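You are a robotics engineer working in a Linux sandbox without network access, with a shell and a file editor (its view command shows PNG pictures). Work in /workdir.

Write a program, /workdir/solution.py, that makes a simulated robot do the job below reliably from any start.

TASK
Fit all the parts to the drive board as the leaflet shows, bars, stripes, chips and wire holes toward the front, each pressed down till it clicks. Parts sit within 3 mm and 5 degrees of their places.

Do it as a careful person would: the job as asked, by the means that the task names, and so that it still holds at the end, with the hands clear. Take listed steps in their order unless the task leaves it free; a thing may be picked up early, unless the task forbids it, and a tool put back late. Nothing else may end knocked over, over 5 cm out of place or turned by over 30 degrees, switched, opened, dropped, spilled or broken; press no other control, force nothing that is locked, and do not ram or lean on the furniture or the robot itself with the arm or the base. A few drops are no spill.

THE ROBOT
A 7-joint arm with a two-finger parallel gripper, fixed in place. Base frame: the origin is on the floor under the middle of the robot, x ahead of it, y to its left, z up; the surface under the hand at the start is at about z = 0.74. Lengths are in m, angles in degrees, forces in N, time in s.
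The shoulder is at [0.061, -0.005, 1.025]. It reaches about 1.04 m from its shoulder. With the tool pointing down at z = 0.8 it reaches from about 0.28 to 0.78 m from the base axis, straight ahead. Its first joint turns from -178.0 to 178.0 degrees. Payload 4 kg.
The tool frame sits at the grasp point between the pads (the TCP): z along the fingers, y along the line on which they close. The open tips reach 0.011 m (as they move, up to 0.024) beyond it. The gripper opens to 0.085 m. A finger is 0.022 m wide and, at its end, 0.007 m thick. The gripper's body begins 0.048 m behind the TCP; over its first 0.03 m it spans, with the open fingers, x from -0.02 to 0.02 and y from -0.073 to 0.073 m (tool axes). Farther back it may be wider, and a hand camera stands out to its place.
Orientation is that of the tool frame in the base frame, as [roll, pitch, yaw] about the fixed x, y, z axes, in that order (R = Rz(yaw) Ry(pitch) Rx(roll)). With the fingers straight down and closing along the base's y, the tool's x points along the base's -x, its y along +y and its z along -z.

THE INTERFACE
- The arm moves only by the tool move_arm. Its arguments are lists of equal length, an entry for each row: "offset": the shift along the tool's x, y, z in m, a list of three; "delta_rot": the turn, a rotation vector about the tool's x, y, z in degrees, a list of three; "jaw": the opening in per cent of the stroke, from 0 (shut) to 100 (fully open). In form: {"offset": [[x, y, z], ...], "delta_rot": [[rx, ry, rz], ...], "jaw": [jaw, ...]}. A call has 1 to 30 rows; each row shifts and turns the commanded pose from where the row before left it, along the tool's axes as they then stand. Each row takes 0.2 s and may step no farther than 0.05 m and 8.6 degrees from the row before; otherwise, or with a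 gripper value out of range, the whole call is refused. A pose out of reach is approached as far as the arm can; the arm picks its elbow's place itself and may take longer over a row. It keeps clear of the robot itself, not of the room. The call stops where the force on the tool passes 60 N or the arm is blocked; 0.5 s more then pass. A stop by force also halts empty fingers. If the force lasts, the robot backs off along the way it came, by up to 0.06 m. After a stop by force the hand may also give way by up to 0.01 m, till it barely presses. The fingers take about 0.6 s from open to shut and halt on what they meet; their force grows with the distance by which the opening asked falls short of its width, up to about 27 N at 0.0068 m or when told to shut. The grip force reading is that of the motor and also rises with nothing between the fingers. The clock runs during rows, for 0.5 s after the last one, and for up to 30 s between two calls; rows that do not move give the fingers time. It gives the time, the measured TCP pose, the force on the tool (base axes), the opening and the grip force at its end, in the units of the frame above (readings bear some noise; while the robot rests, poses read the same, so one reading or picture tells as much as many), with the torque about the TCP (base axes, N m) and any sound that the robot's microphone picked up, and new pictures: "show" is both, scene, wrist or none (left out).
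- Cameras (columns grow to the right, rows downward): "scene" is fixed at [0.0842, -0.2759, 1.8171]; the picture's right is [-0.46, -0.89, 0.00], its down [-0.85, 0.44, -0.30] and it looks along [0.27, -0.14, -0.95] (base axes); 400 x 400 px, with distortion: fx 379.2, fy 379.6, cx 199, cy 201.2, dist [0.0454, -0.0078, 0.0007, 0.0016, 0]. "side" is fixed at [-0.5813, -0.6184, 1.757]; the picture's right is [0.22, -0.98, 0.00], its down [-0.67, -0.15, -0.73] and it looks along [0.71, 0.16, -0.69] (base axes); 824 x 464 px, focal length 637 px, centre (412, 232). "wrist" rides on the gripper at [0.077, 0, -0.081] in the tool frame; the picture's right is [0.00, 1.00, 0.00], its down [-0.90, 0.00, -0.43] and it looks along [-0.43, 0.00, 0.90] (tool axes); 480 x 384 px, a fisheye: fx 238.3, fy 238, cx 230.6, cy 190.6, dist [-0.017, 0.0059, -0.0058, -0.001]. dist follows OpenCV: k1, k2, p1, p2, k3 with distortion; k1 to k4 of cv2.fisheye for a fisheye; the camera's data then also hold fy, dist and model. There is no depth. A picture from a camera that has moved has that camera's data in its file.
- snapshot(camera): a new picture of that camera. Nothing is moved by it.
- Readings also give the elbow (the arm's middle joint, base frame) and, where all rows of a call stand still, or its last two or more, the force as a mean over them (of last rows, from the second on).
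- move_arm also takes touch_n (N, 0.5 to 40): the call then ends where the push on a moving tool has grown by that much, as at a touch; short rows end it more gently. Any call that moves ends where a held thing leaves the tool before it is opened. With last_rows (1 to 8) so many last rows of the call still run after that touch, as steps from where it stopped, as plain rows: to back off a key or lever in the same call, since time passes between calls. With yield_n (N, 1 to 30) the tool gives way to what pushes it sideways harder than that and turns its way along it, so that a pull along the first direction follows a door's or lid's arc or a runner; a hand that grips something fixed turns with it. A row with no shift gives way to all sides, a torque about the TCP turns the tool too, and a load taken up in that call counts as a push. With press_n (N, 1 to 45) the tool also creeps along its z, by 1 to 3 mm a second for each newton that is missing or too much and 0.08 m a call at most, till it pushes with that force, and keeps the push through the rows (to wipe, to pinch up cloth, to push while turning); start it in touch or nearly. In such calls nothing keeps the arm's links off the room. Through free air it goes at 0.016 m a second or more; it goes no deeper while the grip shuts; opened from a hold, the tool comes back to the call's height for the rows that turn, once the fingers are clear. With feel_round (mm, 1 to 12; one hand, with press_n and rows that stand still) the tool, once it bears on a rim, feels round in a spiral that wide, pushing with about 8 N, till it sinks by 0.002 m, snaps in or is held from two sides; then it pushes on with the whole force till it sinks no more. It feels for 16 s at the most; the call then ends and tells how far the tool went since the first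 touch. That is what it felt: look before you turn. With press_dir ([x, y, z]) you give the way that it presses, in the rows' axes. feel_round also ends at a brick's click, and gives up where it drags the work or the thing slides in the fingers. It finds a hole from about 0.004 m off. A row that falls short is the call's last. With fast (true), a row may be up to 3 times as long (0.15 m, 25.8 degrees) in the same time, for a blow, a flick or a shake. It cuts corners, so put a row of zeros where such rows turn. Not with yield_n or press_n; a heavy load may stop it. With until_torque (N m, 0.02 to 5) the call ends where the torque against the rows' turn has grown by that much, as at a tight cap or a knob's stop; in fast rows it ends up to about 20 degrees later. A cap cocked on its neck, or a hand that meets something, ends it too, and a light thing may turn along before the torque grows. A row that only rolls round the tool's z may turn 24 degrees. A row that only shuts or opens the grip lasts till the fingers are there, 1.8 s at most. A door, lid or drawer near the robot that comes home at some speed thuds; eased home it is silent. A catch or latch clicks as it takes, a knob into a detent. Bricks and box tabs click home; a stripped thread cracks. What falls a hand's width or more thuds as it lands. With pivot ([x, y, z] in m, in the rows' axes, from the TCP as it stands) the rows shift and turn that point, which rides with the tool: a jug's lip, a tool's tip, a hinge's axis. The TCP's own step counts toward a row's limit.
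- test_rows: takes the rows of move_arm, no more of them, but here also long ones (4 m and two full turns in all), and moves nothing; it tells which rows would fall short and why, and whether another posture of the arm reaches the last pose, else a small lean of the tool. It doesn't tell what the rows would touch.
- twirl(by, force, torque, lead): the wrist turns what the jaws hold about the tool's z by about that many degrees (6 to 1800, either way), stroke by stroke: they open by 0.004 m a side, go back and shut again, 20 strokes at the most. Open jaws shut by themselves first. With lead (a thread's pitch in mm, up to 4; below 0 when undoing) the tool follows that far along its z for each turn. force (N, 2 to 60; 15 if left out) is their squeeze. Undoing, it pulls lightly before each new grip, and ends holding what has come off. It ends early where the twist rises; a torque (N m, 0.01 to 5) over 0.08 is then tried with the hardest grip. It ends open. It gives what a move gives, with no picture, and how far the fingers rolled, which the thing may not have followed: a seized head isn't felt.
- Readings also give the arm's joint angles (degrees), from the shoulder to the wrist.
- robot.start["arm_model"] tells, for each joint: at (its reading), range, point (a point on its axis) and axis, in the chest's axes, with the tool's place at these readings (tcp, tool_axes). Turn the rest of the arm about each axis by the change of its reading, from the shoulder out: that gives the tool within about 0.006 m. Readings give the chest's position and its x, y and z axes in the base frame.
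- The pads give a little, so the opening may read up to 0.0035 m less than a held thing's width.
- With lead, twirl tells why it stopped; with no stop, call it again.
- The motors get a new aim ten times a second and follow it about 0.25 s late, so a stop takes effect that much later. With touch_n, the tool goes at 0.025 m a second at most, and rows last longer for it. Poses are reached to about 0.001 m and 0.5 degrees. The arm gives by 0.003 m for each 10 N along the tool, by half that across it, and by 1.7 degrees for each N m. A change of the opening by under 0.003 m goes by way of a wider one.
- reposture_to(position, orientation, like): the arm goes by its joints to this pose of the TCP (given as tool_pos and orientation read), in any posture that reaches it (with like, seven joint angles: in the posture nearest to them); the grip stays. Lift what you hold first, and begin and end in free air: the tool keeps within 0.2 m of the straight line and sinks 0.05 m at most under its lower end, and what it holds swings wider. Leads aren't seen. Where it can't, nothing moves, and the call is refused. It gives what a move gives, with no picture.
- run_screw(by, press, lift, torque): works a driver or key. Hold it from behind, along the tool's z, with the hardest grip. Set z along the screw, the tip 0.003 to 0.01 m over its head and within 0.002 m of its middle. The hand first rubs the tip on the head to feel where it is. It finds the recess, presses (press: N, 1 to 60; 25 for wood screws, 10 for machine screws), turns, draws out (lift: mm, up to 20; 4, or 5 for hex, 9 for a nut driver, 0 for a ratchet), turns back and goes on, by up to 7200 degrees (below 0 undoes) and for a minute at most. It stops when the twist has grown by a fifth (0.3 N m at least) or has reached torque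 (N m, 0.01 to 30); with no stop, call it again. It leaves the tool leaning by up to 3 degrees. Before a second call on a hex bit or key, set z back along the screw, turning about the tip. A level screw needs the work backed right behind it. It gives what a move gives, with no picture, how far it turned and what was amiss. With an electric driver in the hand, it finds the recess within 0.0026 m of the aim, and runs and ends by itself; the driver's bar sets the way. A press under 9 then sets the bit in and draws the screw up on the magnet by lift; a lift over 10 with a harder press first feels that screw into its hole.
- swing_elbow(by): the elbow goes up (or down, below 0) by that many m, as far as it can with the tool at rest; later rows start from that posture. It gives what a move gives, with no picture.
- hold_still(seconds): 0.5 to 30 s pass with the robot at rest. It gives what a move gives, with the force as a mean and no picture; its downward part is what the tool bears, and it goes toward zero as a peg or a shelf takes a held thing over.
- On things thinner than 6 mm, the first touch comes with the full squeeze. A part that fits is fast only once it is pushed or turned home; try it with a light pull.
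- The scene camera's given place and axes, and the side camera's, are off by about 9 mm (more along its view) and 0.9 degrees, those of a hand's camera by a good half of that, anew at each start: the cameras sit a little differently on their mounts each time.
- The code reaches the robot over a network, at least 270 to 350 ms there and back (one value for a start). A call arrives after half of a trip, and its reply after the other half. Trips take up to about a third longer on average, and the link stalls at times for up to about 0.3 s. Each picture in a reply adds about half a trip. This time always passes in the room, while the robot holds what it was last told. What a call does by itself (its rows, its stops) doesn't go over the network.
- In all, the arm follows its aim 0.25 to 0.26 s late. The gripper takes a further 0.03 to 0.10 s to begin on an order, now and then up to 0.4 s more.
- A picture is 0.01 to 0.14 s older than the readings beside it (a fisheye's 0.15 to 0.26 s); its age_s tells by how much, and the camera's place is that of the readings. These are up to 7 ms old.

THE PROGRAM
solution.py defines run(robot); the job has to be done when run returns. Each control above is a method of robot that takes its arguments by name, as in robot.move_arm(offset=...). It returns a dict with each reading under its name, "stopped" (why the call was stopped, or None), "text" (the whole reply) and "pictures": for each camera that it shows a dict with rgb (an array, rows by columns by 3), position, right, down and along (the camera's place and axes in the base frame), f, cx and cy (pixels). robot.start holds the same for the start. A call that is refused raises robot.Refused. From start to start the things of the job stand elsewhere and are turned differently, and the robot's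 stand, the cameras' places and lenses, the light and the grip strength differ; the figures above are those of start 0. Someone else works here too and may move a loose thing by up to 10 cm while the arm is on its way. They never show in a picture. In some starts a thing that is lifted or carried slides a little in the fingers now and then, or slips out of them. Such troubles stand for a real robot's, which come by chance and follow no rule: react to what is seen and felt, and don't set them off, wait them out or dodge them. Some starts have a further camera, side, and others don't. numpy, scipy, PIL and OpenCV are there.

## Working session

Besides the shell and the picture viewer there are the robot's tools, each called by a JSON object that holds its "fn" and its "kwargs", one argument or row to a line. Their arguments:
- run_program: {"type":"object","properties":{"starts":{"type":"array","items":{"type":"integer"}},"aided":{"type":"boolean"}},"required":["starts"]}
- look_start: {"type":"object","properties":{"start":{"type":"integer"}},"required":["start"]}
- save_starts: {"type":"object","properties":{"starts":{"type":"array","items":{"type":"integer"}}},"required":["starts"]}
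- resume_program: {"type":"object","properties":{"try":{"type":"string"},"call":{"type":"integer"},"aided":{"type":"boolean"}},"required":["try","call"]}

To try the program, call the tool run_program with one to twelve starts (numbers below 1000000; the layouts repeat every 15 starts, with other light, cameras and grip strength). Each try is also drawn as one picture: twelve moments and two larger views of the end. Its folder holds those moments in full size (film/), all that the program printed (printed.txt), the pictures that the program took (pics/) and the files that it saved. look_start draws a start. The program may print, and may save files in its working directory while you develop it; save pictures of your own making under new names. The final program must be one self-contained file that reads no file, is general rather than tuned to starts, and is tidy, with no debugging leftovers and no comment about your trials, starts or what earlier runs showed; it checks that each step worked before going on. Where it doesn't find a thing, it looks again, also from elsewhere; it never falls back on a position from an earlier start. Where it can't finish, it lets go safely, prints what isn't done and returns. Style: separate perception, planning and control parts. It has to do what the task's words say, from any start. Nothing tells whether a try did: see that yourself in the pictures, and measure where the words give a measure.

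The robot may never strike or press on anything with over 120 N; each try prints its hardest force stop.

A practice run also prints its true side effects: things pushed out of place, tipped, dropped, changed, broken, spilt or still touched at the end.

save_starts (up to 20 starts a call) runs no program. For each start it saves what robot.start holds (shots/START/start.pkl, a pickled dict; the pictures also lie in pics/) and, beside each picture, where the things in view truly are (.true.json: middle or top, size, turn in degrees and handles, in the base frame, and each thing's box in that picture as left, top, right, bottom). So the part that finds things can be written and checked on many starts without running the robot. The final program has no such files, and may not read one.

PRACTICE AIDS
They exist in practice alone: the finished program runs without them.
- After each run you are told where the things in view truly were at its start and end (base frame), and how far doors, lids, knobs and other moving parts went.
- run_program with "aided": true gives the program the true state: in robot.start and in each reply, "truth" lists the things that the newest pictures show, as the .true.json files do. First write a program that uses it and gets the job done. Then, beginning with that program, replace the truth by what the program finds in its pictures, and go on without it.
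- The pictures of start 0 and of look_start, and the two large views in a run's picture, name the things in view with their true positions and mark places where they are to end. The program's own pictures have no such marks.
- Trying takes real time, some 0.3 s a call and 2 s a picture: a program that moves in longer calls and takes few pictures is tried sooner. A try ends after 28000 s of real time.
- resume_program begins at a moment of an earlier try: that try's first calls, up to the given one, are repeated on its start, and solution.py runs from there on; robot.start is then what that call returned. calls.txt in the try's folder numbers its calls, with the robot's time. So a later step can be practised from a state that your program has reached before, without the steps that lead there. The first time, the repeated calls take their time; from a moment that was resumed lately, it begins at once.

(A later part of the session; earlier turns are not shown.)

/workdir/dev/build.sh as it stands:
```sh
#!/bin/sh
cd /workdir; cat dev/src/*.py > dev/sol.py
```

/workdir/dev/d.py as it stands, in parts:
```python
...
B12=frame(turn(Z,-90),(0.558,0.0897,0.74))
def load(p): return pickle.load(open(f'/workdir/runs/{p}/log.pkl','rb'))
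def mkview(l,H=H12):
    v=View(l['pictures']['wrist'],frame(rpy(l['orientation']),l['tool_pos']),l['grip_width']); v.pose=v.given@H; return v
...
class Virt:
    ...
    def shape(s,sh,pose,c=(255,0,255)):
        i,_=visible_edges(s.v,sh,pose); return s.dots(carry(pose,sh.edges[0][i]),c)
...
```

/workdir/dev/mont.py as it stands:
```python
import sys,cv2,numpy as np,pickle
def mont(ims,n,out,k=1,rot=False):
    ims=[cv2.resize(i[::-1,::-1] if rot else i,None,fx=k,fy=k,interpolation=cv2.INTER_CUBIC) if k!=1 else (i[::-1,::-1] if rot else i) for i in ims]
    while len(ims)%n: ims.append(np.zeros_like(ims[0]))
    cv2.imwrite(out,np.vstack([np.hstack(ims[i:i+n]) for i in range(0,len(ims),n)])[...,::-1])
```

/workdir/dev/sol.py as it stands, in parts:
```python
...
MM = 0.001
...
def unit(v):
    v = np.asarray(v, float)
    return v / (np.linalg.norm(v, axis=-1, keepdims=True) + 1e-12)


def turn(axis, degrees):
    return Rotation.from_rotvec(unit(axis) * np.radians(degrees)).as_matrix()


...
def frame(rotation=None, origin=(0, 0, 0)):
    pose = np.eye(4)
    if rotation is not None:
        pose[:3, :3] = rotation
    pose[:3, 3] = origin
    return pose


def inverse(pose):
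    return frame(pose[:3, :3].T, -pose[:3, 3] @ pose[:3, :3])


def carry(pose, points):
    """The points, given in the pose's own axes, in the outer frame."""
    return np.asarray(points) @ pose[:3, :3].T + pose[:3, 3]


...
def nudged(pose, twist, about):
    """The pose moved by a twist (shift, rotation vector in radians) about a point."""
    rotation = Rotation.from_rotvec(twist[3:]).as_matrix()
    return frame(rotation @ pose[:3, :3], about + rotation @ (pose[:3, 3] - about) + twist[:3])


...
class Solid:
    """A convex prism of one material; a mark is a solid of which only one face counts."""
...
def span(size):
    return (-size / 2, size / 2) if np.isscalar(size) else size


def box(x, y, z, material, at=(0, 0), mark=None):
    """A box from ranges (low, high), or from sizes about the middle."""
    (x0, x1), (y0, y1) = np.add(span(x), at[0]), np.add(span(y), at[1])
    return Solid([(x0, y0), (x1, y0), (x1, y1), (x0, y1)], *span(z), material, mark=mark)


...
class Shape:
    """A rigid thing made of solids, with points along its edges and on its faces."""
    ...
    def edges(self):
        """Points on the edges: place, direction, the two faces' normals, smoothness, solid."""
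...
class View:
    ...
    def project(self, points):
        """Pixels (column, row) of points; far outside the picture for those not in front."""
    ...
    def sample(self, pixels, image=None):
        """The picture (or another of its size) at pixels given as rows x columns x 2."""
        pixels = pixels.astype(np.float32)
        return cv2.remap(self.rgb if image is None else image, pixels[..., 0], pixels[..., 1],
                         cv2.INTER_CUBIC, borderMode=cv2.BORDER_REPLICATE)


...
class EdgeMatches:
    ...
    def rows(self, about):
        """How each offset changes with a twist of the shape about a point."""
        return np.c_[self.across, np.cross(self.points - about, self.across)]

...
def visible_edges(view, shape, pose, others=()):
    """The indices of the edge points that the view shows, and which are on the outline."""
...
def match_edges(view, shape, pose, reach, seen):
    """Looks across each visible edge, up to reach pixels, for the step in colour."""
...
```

View /workdir/v/t.png

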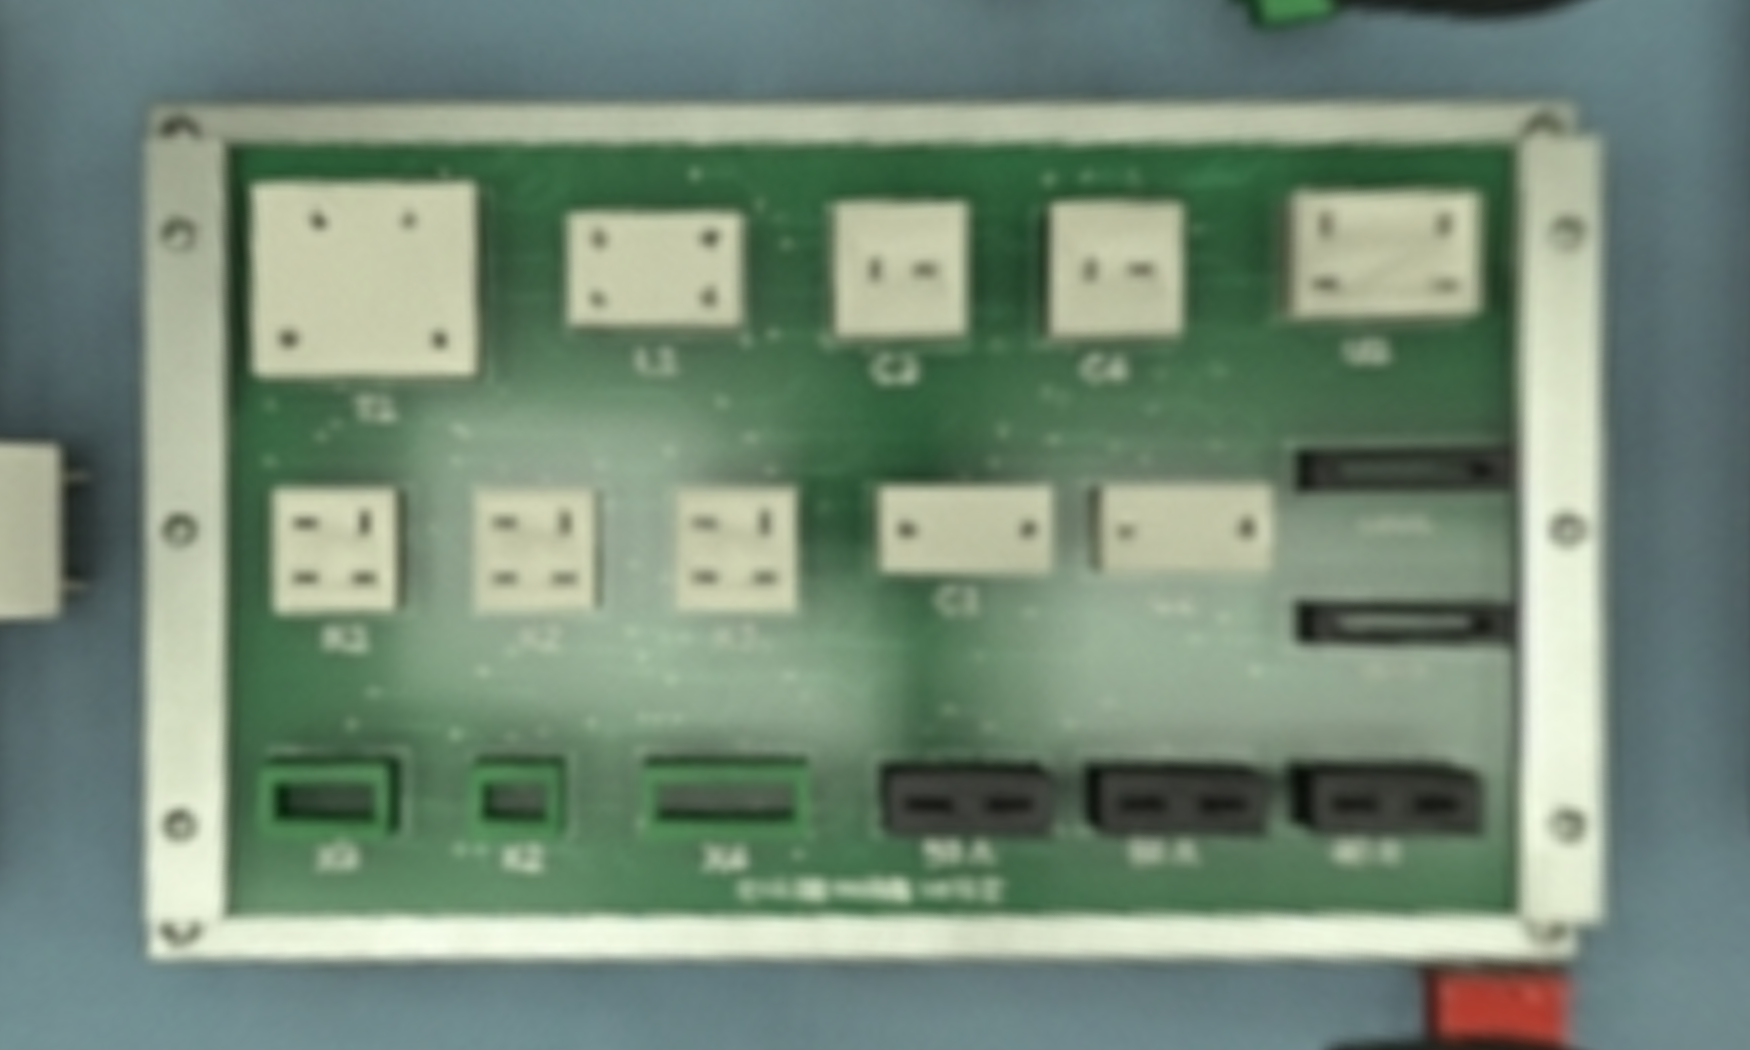

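View /workdir/v/u.png

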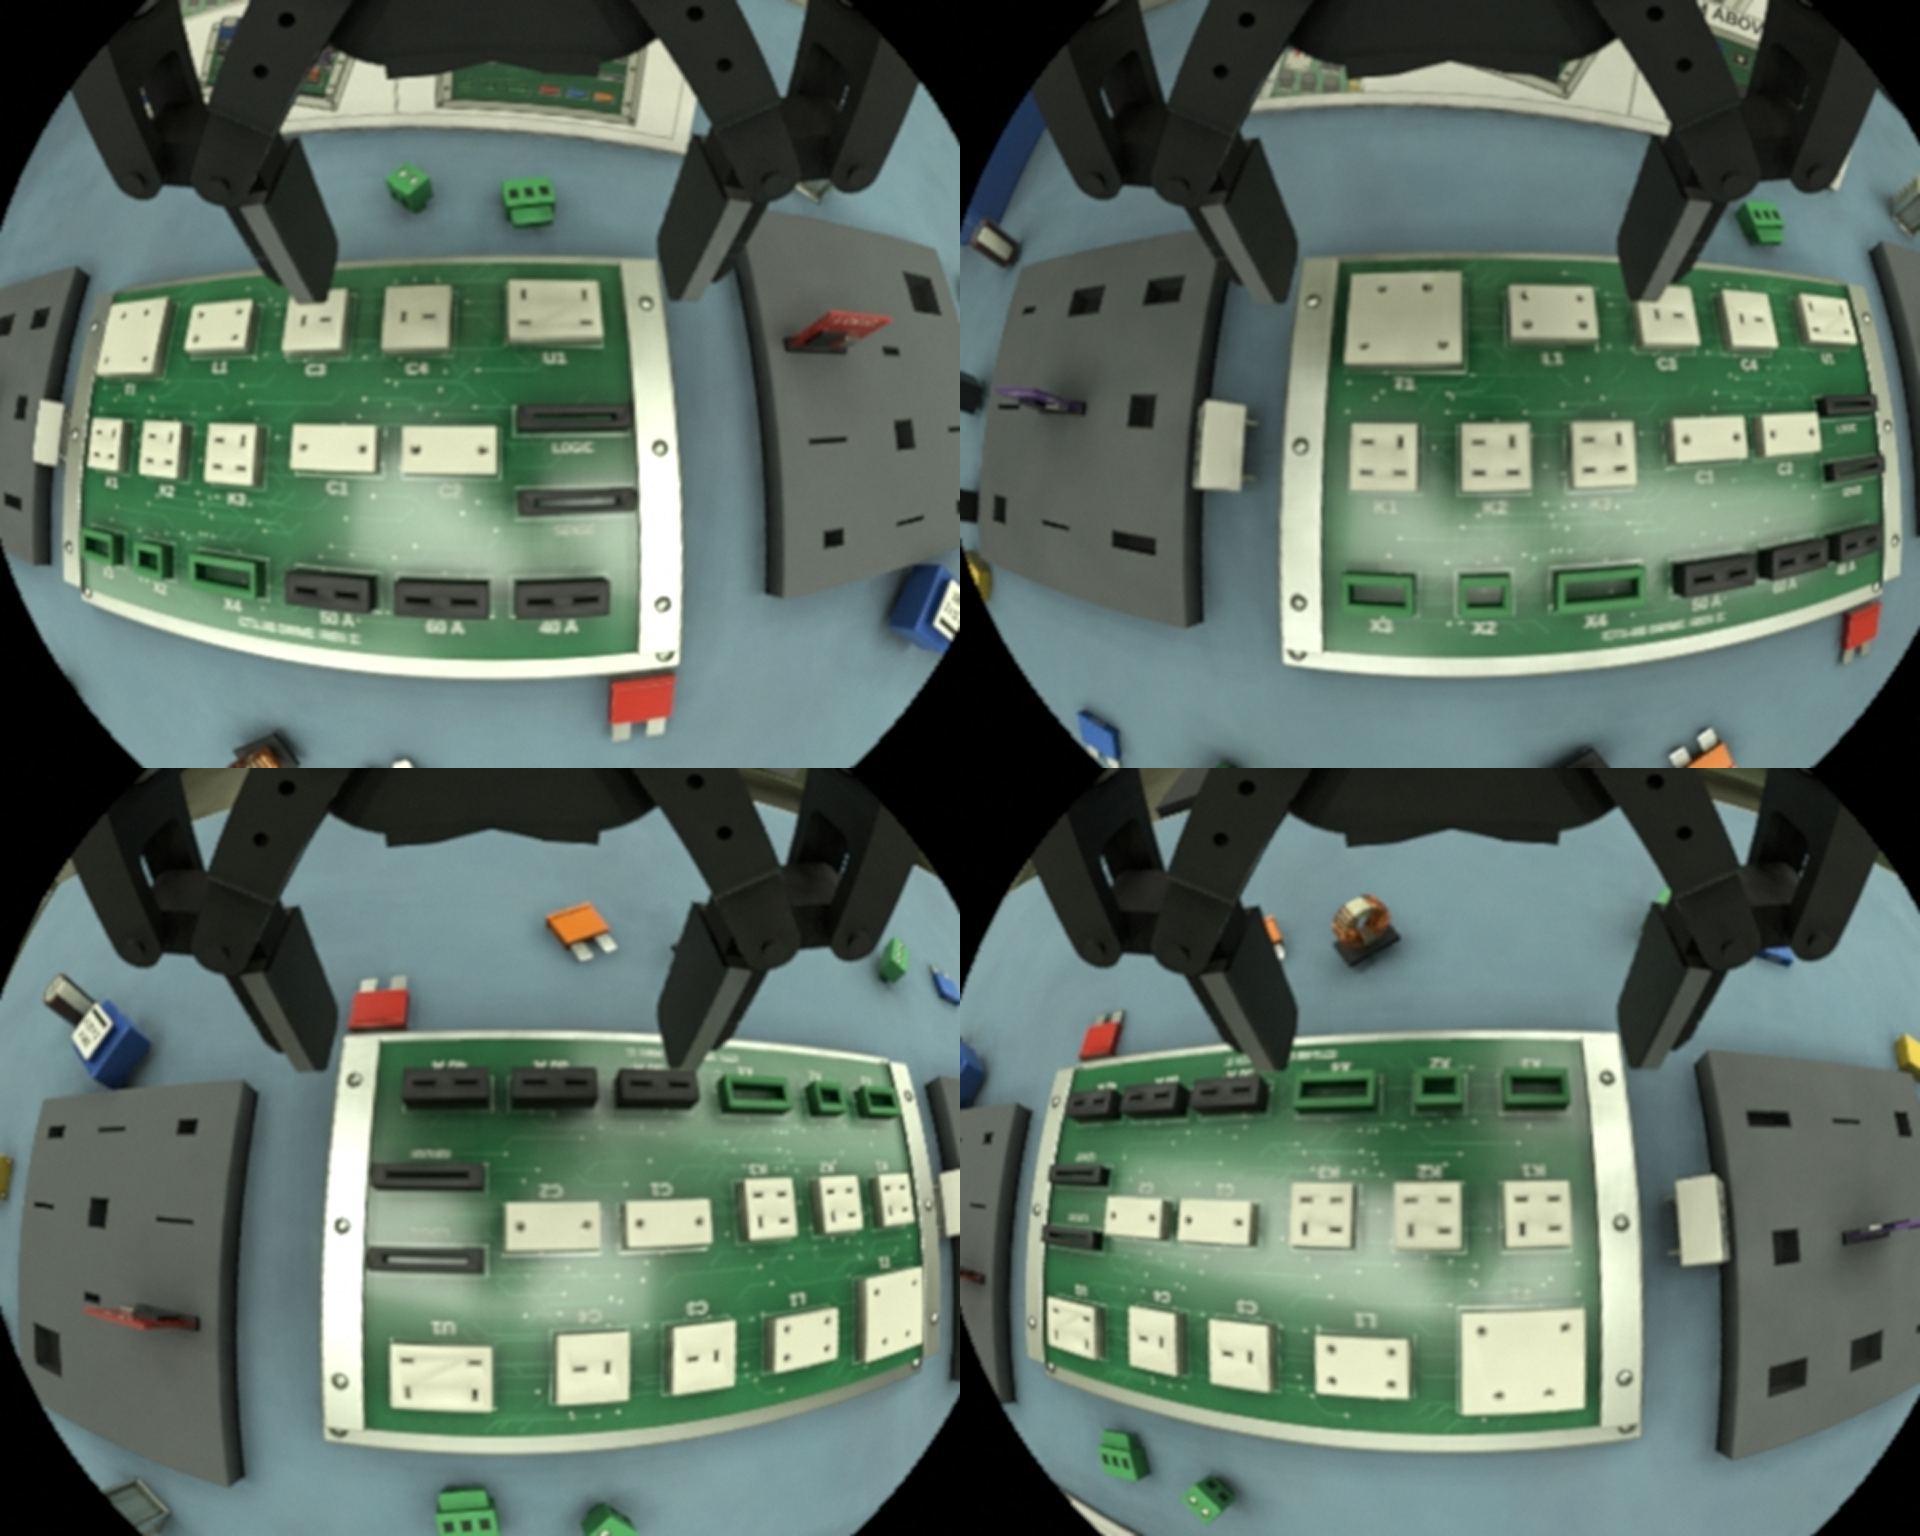

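```bash
cd /workdir && cat > dev/meas.py <<'EOF'
from d import *
def bary(shape):
    out=[]
    P=shape.edges[0]; num=shape.edges[5]; D=shape.edges[1]
    for p,n,dd in zip(P,num,D):
        s=shape.solids[n]; best=None
        for i,j,*_ in s.edges:
            l=s.corners[j]-s.corners[i]; t=(p-s.corners[i])@l/(l@l); e=np.linalg.norm(s.corners[i]+t*l-p)
            if best is None or e<best[0]: best=(e,i,j,t)
        off=sum(len(q.corners) for q in shape.solids[:n])
        out.append((off+best[1],off+best[2],best[3]))
    out=np.array(out); return out[:,0].astype(int),out[:,1].astype(int),out[:,2:]
def corners(solids): return np.vstack([s.corners for s in solids])
def measure(build,par,free,groups,reaches=(4,3,2,1.5,1.5),others=(),spacing=1.5,sig=(0.35*MM,0.001),psig=None,bias=True,quiet=False,keep=None):
    """groups: list of [pose, views]"""
    par=dict(par); nf=len(free); ng=len(groups); nv=sum(len(g[1]) for g in groups); b=0.0
    dv=np.zeros((nv,6)); base=[v.pose.copy() for g in groups for v in g[1]]
    for reach in reaches:
        sh=Shape(build(par),spacing); I,J,T=bary(sh); c0=corners(sh.solids); dP=[]
        for k in free:
            c=corners(build({**par,k:par[k]+0.01}))-c0; dP.append((c[I]*(1-T)+c[J]*T)/0.01)
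        dP=np.array(dP).reshape(nf,len(I),3); N=nf+1+6*ng+6*nv; A=[];r=[];Ms=[];vi=0
        for gi,(pose,views) in enumerate(groups):
            for v in views:
                seen=visible_edges(v,sh,pose,others)
                if keep is not None: k=keep(sh,seen[0]); seen=(seen[0][k],seen[1][k])
                m=match_edges(v,sh,pose,reach,seen); a=np.zeros((len(m.offset),N))
                a[:,:nf]=np.einsum('kni,ni->nk',dP[:,m.index],m.across@pose[:3,:3])
                if len(m.offset) and bias:
                    g=[v.sample(v.project(m.points+m.across*(m.offset+s*1.5*m.pixel)[:,None])[:,None]).mean(-1)[:,0] for s in(-1,1)]
                    a[:,nf]=m.pixel*(g[0]-g[1])/(g[0]+g[1]+1)
                a[:,nf+1+6*gi:nf+7+6*gi]=m.rows(pose[:3,3]); a[:,nf+1+6*ng+6*vi:][:,:6]=-m.rows(v.eye)
                A.append(a);r.append(m.offset);Ms.append(m);vi+=1
        A=np.vstack(A); r=np.concatenate(r); px=np.concatenate([m.pixel for m in Ms]); st=np.concatenate([m.strength for m in Ms])
        pri=np.r_[np.full(nf,1/2.**2),1,np.tile([1/.005**2]*3+[1/.1**2]*3,ng) if psig is None else np.tile(1/np.array(psig)**2,ng),np.tile([1/sig[0]**2]*3+[1/sig[1]**2]*3,nv)]
        x=np.zeros(N); x0=np.r_[np.zeros(nf+1+6*ng),-dv.ravel()]
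        for sc in (reach,reach/2,max(reach/3,0.7),max(reach/3,0.7)):
            w=st/(1+((r-A@x)/px/sc)**2)**2/(0.5*px)**2
            Hh=A.T@(A*w[:,None])+np.diag(pri); x=np.linalg.solve(Hh,A.T@(w*r)+pri*x0)
        for k,dx in zip(free,x): par[k]+=dx
        for gi,g in enumerate(groups): g[0]=nudged(g[0],x[nf+1+6*gi:][:6],g[0][:3,3])
        dv+=x[nf+1+6*ng:].reshape(-1,6)
        for v,p,d_ in zip([v for g in groups for v in g[1]],base,dv): v.pose=nudged(p,d_,p[:3,3])
    sd=np.sqrt(np.diag(np.linalg.inv(Hh)))
    if not quiet:
        print('rms px %.2f n %d bias %.2f'%(1.48*np.median(abs((r-A@x)/px)[st>0.5]),(st>0.5).sum(),x[nf]),' '.join(f'{k}={par[k]:.2f}'+('' if s<0.15 else f'(±{s:.1f})') for k,s in zip(free,sd)))
    return par,Shape(build(par),spacing)
def overlay(name,sh,groups,half=0.03,n=5,size=384):
    mont([Virt(v,carry(p,sh.middle),half,size).shape(sh,p).im for p,vs in groups for v in vs],n,f'/workdir/v/{name}.png')
EOF
cat > dev/m1.py <<'EOF'
from meas import *
V=[mkview(l) for l in load('003_start12')[:9]+load('005_start12')[:16]]
S=dict(T=(-102,49,44,38),L=(-44,51,35,23),C3=(5,51,27,27),C4=(48,51,27,27),U=(102,54,37,25),K1=(-108,-5,25,25),K2=(-68,-5,25,25),K3=(-28,-5,25,25),C1=(18,-1,35,17),C2=(62,-1,35,17),
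 S1=(106,11,43,8),S2=(106,-19,43,8),X3=(-108,-55,26,13),X2=(-70,-55,18,13),X4=(-29,-55,33,13),F1=(18,-55,32,12),F2=(60,-55,32,12),F3=(102,-55,32,12))
par={}
for k,(x,y,w,d) in S.items(): par.update({k+'x':x,k+'y':y,k+'w':w,k+'d':d,k+'z':33.3 if k[0] not in'SXF' else 35})
par.update(pcb=26,px=150,py=92,pz=8,ry=80,r0=132,r1=150,rz=30,by=80,Xw=2.5,Sw=37,Sd=3,Fx=8,Fw=9,Fd=2)
def build(p):
    s=[box(p[k+'w'],p[k+'d'],(p['pcb'],p[k+'z']),'a',(p[k+'x'],p[k+'y'])) for k in S]
    for k in S:
        z=(p[k+'z']-.01,p[k+'z']+.01); at=(p[k+'x'],p[k+'y'])
        if k[0]=='X': s.append(box(p[k+'w']-2*p['Xw'],p[k+'d']-2*p['Xw'],z,'a',at,Z))
        if k[0]=='S': s.append(box(p['Sw'],p['Sd'],z,'a',at,Z))
        if k[0]=='F': s+=[box(p['Fw'],p['Fd'],z,'a',(at[0]+q*p['Fx'],at[1]),Z) for q in(-1,1)]
    s+=[box(2*p['px'],2*p['py'],(0,p['pz']),'a'),box(2*p['r0'],2*p['by'],(p['pcb']-2,p['pcb']),'a')]
    s+=[box((p['r0'],p['r1']),2*p['ry'],(p['pz'],p['rz']),'a'),box((-p['r1'],-p['r0']),2*p['ry'],(p['pz'],p['rz']),'a')]
    return s
G=[[B12,V]]
par,sh=measure(build,par,list(par),G,reaches=(5,4,3,2,1.5,1.5),spacing=2.5,psig=[1e-6]*3+[1e-6]*3,quiet=True)
for k in S: print(k,*[round(par[k+q],2) for q in 'xywdz'])
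print({k:round(v,2) for k,v in par.items() if k[:-1] not in S})
mont([Virt(V[i],carry(B12,np.array(c)*MM),0.07,640).shape(sh,G[0][0]).im for i,c in[(9,(90,-40,30)),(11,(-90,-40,30)),(13,(-100,0,30)),(15,(100,0,30)),(17,(100,20,30)),(21,(90,-30,30))]],3,'/workdir/v/t.png')
EOF
cd dev && time python3 m1.py
```

```text
T -102.53 50.29 44.76 38.48 32.83
L -44.19 52.38 34.54 22.2 32.97
C3 4.98 52.13 26.52 26.43 33.21
C4 48.02 52.45 26.42 25.87 33.2
U 102.52 55.38 36.66 24.34 32.76
K1 -108.35 -4.0 24.72 24.48 33.05
K2 -68.14 -4.04 24.54 24.39 33.15
K3 -28.27 -3.98 24.27 24.5 32.98
C1 18.04 0.03 34.37 17.4 33.18
C2 62.12 0.13 34.33 17.25 33.15
S1 108.16 11.97 41.73 8.96 32.69
S2 107.96 -19.08 41.46 8.87 32.95
X3 -110.31 -54.19 26.29 14.81 33.86
X2 -72.23 -54.17 18.65 14.88 33.76
X4 -30.09 -54.1 33.85 14.88 33.89
F1 18.01 -54.17 32.91 12.76 36.9
F2 60.1 -54.12 33.04 12.77 36.99
F3 102.13 -54.16 32.93 12.8 36.88
{'pcb': np.float64(25.54), 'px': np.float64(152.08), 'py': np.float64(93.91), 'pz': np.float64(7.57), 'ry': np.float64(80.62), 'r0': np.float64(133.33), 'r1': np.float64(149.73), 'rz': np.float64(26.15), 'by': np.float64(79.61), 'Xw': np.float64(3.76), 'Sw': np.float64(41.78), 'Sd': np.float64(2.39), 'Fx': np.float64(8.0), 'Fw': np.float64(8.83), 'Fd': np.float64(2.11)}
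real	0m10.529s
user	0m12.390s
sys	0m0.768s
```

View /workdir/v/t.png

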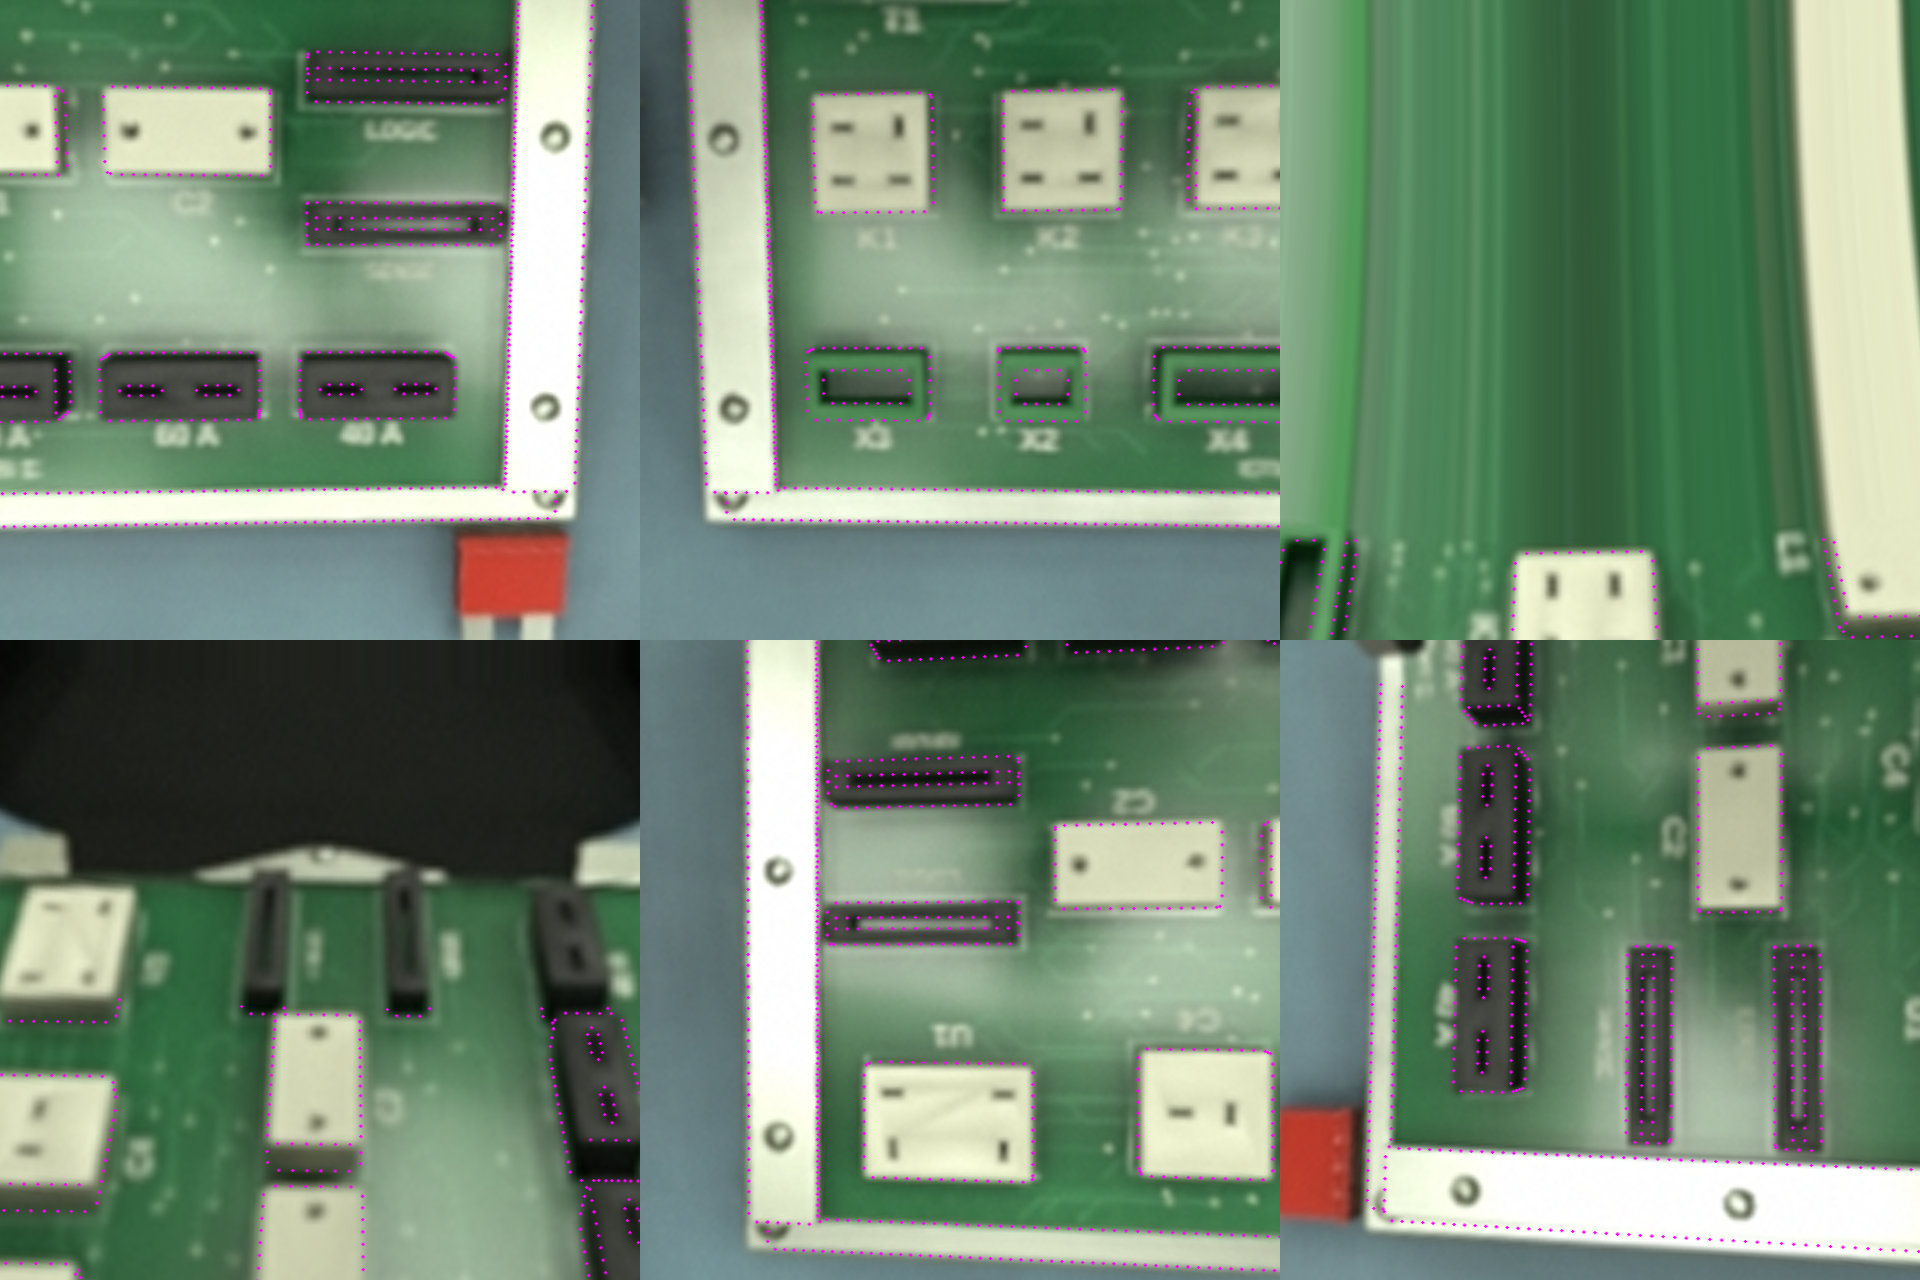

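```bash
cd /workdir && cat > dev/src/20_catalogue.py <<'EOF'
def finger_reach(opening):
    """How far the finger tips stand beyond the TCP."""
    return -0.033 + np.sqrt(0.0575 ** 2 - (opening / 2 - 0.0055) ** 2)


def link(start, end, thickness, width):
    """A bar of the hand between two points (y, z), as wide as given along x."""
    along = unit(np.subtract(end, start)) * thickness / 2
    side = np.array([-along[1], along[0]])
    start, end = start - along, end + along
    return Solid([start - side, end - side, end + side, start + side], *span(width), "black", axis=0)


@functools.lru_cache(256)
def hand_shape(opening):
    """The gripper in the tool frame; the two pads come first."""
    half, tip = opening / 2 / MM, finger_reach(opening) / MM
    joint = np.array([half + 7.7, tip - 44.5])
    elbow = joint + (18, -6.5)
    swing = np.arctan2(joint[0] - 13.2, joint[1] + 77.5) - np.arctan2(37, 44) + np.arctan2(31.5, -4.1)
    crank = (30.6, -83.5) + 31.8 * np.array([np.sin(swing), np.cos(swing)])
    solids = [box(22, sorted((side * half, side * (half + 7.5))), (tip - 38, tip), "black") for side in (-1, 1)]
    back = np.array([(7, -38), (19.5, -45), (19.5, -38), (7, -17)]) + (half, tip)
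    for mirror in ((-1, 1), (1, 1)):
        solids += [Solid((back * mirror)[::mirror[0]], -7.5, 7.5, "black", axis=0),
                   link(joint * mirror, elbow * mirror, 13, 27),
                   link(np.multiply((13.2, -77.5), mirror), joint * mirror, 13, 39),
                   link(crank * mirror, elbow * mirror, 14, 28)]
    solids += [box(60, 85, (-100, -65), "black"), rod(39, (-150, -80), "black", sides=12)]
    return Shape(solids)
EOF
cat > dev/m2.py <<'EOF'
from meas import *
L=load('005_start12'); ims=[]
for i in (16,17,19,22):
    v=mkview(L[i]); sh=hand_shape(v.opening)
    im=cv2.resize(((v.rgb/255)**0.55*255).astype(np.uint8),None,fx=2,fy=2,interpolation=cv2.INTER_CUBIC)
    T=v.tool; v.tool=None; j,o=visible_edges(v,sh,T)
    for p in v.project(carry(T,sh.edges[0][j[o]]))*2+0.5: cv2.circle(im,(int(p[0]),int(p[1])),1,(255,0,255),-1)
    ims.append(im[300:])
mont(ims,2,'/workdir/v/t.png',1,True)
print(inverse(T)@v.given)
EOF
cd dev && time python3 m2.py
```

```text
[[-0.    -0.903 -0.43   0.078]
 [ 1.     0.    -0.    -0.001]
 [ 0.    -0.43   0.903 -0.082]
 [ 0.     0.     0.     1.   ]]
real	0m0.539s
user	0m0.685s
sys	0m0.058s
```

View /workdir/v/t.png

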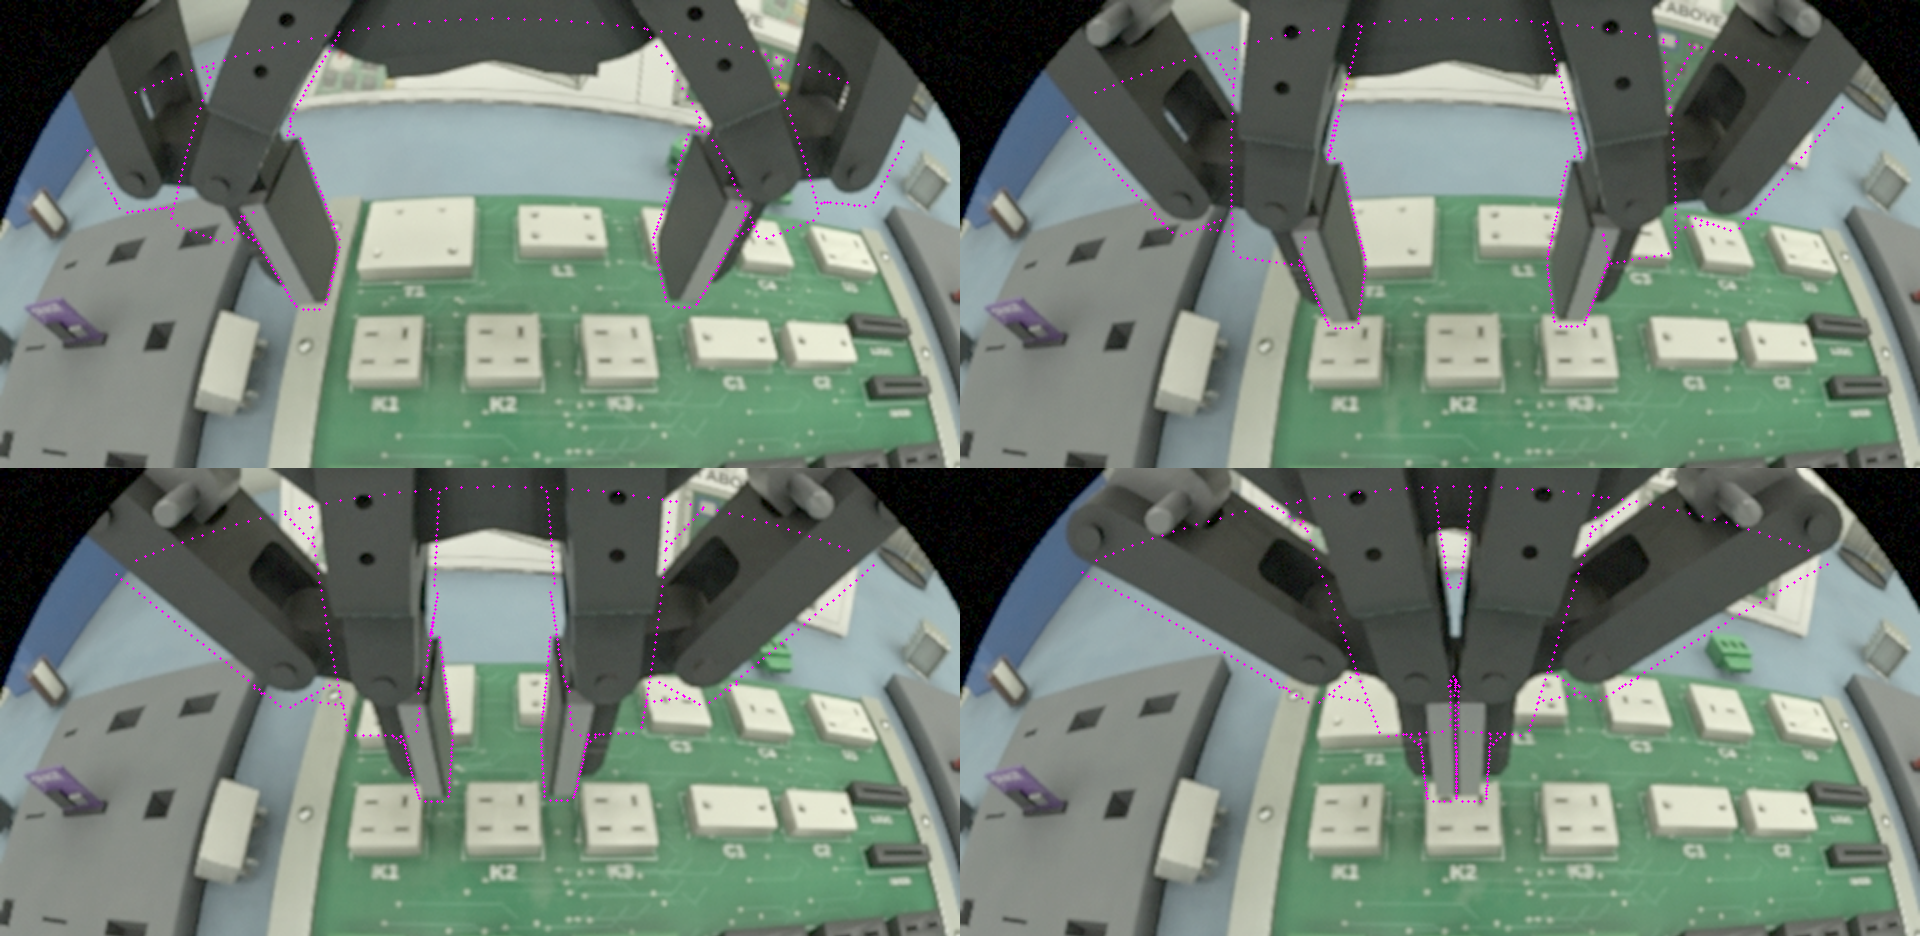

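```bash
cd /workdir && python3 - <<'EOF'
s=open('dev/src/20_catalogue.py').read()
a=s.index('    back = np.array'); b=s.index('    return Shape(solids)')
s=s[:a]+'''    rib = np.array([(7, -40), (15, -40), (12, -10), (7, -7.5)]) + (half, tip)
    root = np.array([13.2, -77.5])
    for mirror in ((-1, 1), (1, 1)):
        solids += [Solid((rib * mirror)[::mirror[0]], -7, 7, "black", axis=0),
                   link(joint * mirror, elbow * mirror, 12, 27),
                   link(root * mirror, joint * mirror, 12, 28),
                   link(root * mirror, (0.33 * root + 0.67 * joint) * mirror, 13, 39),
                   link(crank * mirror, elbow * mirror, 13, 27)]
    solids += [box(64, 85, (-100, -59), "black"), rod(39, (-150, -70), "black", sides=12)]
'''+s[b:]
open('dev/src/20_catalogue.py','w').write(s)
EOF
cd dev; python3 m2.py >/dev/null
cat > m3.py <<'EOF'
from meas import *
L=load('006_start12')
def VV(t): return [mkview(l) for l in L if l['tag']==t]
def P(c,yaw,rx=0,ry=0,mid=(0,0,0)):
    R=turn(Z,yaw)@turn(X,rx)@turn(Y,ry); return frame(R,np.array(c)-R@np.array(mid)*MM)
def dec(x,y,z,at=(0,0)): return box(x,y,(z-.02,z+.02),'m',at,Z)
def fdec(x,y,z,at=(0,0)): return box(x,(y-.02,y+.02),z,'m',at,-Y)
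ims=[]
def do(name,build,par,groups,half=0.028,fix='',**k):
    print(name,end=' ')
    measure(build,par,[],groups,reaches=(8,6,4),quiet=True)
    par,sh=measure(build,par,[q for q in par if q not in fix.split()],groups,reaches=(3,3,2,2,1.5,1.5),spacing=1.0,**k)
    for p,vs in groups:
        print('   zmin %.2f'%((carry(p,sh.corners)[:,2].min()-0.74)*1000),'axis z',p[2,:3])
    sh=Shape(sh.solids,1.5)
    r=[Virt(v,carry(p,sh.middle),half).shape(sh,p).im for p,vs in groups for v in vs][-5:]; ims.extend(r+[r[0]*0]*(5-len(r)))
w=sys.argv[1]
if w=='a':
  do('film',lambda p:[box(p['w'],p['d'],(0,p['h']),'a')]+[rod(p['r'],(-p['l'],0),'a',(s*p['px'],0),sides=8) for s in(-1,1)],dict(w=32,d=15,h=24,r=.8,l=7,px=12),[[P((.54,-.359,.747),-3,90,0,(0,0,8.5)),VV('film')]])
  do('fuse',lambda p:[box(p['w'],p['d'],(0,p['h']-p['t']),'a'),box(p['lw'],p['ld'],(p['h']-p['t'],p['h']),'a')]+[box(p['bw'],1,(-p['l'],0),'a',(s*p['px'],0)) for s in(-1,1)],dict(w=28,d=8,h=22,t=2.5,lw=29,ld=9,bw=8,l=11,px=8),[[P((.397,.055,.744),-63,88,0,(0,0,5.5)),VV('fuse')]])
  do('relay',lambda p:[box(p['w'],p['w'],(0,p['h']),'a'),dec(p['bw'],p['bd'],p['h'],(0,p['by']))]+[box(*((p['pw'],.8) if (a,b)!=(1,1) else (.8,p['pw'])),(-p['l'],0),'a',(a*p['px'],b*p['py'])) for a in(-1,1) for b in(-1,1)],dict(w=22,h=24,bw=19,bd=3,by=-8,pw=4,l=7,px=6,py=5.5),[[P((.657,-.348,.751),125,90,0,(0,0,8.5)),VV('relayL')],[P((.505,.499,.756),95,0,0,(0,0,8.5)),VV('relay')]])
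  do('power',lambda p:[box(p['w'],p['d'],(0,p['h']),'a'),dec(p['bw'],p['bd'],p['h'],(0,p['by']))]+[box(*((p['pw'],.8) if b<0 else (.8,p['pw'])),(-p['l'],0),'a',(a*12,b*6)) for a in(-1,1) for b in(-1,1)],dict(w=36,d=24,h=18,bw=30,bd=3,by=-9,pw=4,l=7),[[P((.558,.273,.753),180,51,0,(0,0,5.5)),VV('power')]])
if w=='b':
  def conn(n):
    def f(p):
        xs=(np.arange(n)-(n-1)/2)*7.62; W=n*7.62+p['w']
        return [box(W,p['d'],(0,p['h']),'a'),box(W-p['tw'],p['td'],(-p['l'],0),'a',(0,p['ty']))]+[fdec(p['hw'],-p['d']/2,(p['h0'],p['h1']),(x,0)) for x in xs]+[rod(p['r'],(p['h'],p['h']+p['sh']),'a',(x,p['sy']),sides=12,mark=Z) for x in xs]
    return f
  c=dict(w=2,d=15,h=16,tw=4,td=8,l=8,ty=0,hw=4.5,h0=4,h1=9,r=2.5,sh=.5,sy=1)
  do('x4',conn(4),c,[[P((.385,.289,.752),143,0,0,(0,0,4.5)),VV('x4')]])
  do('x3',conn(3),c,[[P((.683,-.005,.747),-82,-90,0,(0,0,4.5)),VV('x3')]])
  do('rcap',lambda p:[rod(p['r'],(0,p['h']),'a',sides=32),rod(p['tr'],(p['h'],p['h']+.05),'a',mark=Z),box(p['sw'],(-p['sy'],-p['s0']),(p['z0'],p['z1']),'a')],dict(r=12.5,h=40,tr=10.5,sw=11,sy=12.7,s0=10.5,z0=1,z1=40.2),[[P((.4216,-.280,.767),int(sys.argv[2]),0,0,(0,0,20)),VV('rcap')]],.035)
  do('trafo',lambda p:[box(p['w'],p['d'],(0,p['h']),'a'),box(p['tw'],p['td'],(p['h'],p['H']),'a'),dec(p['bw'],p['bd'],p['H'],(0,p['by']))],dict(w=42,d=36,h=26,tw=32,td=26,H=32,bw=26,bd=3.5,by=-9),[[P((.458,-.2276,.763),int(sys.argv[3]),0,0,(0,0,16)),VV('trafo')]],.04)
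if w=='c':
  do('card',lambda p:[box(p['w'],p['d'],(0,p['h']),'a'),box((p['c0'],p['c1']),(-p['ct'],0),(p['cz0'],p['cz1']),'a'),box((p['x0'],p['x1']),(-p['xt'],0),(p['xz0'],p['xz1']),'a')],dict(w=40,d=1.6,h=40,c0=-13,c1=2,ct=2.5,cz0=10,cz1=24,x0=6,x1=16,xt=4,xz0=12,xz1=16),[[P((.605,-.144,.778),-90,0,0,(0,0,20)),VV('card')]],.035)
  do('ind',lambda p:[box(p['w'],p['d'],(0,p['h']),'a'),rod(p['r'],p['t'],'a',(p['z'],0),axis=1)],dict(w=32,d=20,h=3,r=14.5,t=13,z=17.5),[[P((.406,.121,.759),125,0,0,(0,0,12.5)),VV('ind')]],.03)
  do('sink',lambda p:[box(p['w'],p['d'],(0,p['h']),'a')],dict(w=40,d=28,h=28),[[P((.73,-.2,.76),int(sys.argv[2]),0,90,(0,0,14)),VV('sink')]],.04)
mont(ims,5,'/workdir/v/t.png')
EOF
python3 m3.py a
```

```text
film rms px 0.15 n 816 bias 0.47 w=31.87 d=14.04 h=23.75 r=0.87 l=7.00(±2.0) px=12.12
   zmin -1.16 axis z [ 0.004  1.    -0.002]
fuse rms px 0.31 n 1178 bias -0.13 w=27.93 d=6.82 h=21.80 t=2.46 lw=28.92(±0.2) ld=7.97(±0.2) bw=8.32 l=11.03 px=8.05
   zmin -1.18 axis z [0.004 1.    0.013]
relay rms px 0.38 n 1172 bias -0.27 w=21.94 h=21.84 bw=18.59(±0.3) bd=3.52 by=-7.54 pw=2.00(±0.3) l=5.90(±0.3) px=5.38 py=6.89(±0.2)
   zmin -0.74 axis z [-0.028  0.999  0.017]
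   zmin -0.09 axis z [0.007 0.003 1.   ]
power rms px 0.27 n 1097 bias 0.88 w=35.79 d=21.95 h=17.45 bw=29.97(±0.3) bd=3.49(±0.2) by=-9.12 pw=2.50(±0.3) l=5.79(±0.3)
   zmin -0.15 axis z [-0.008  0.788  0.616]
```

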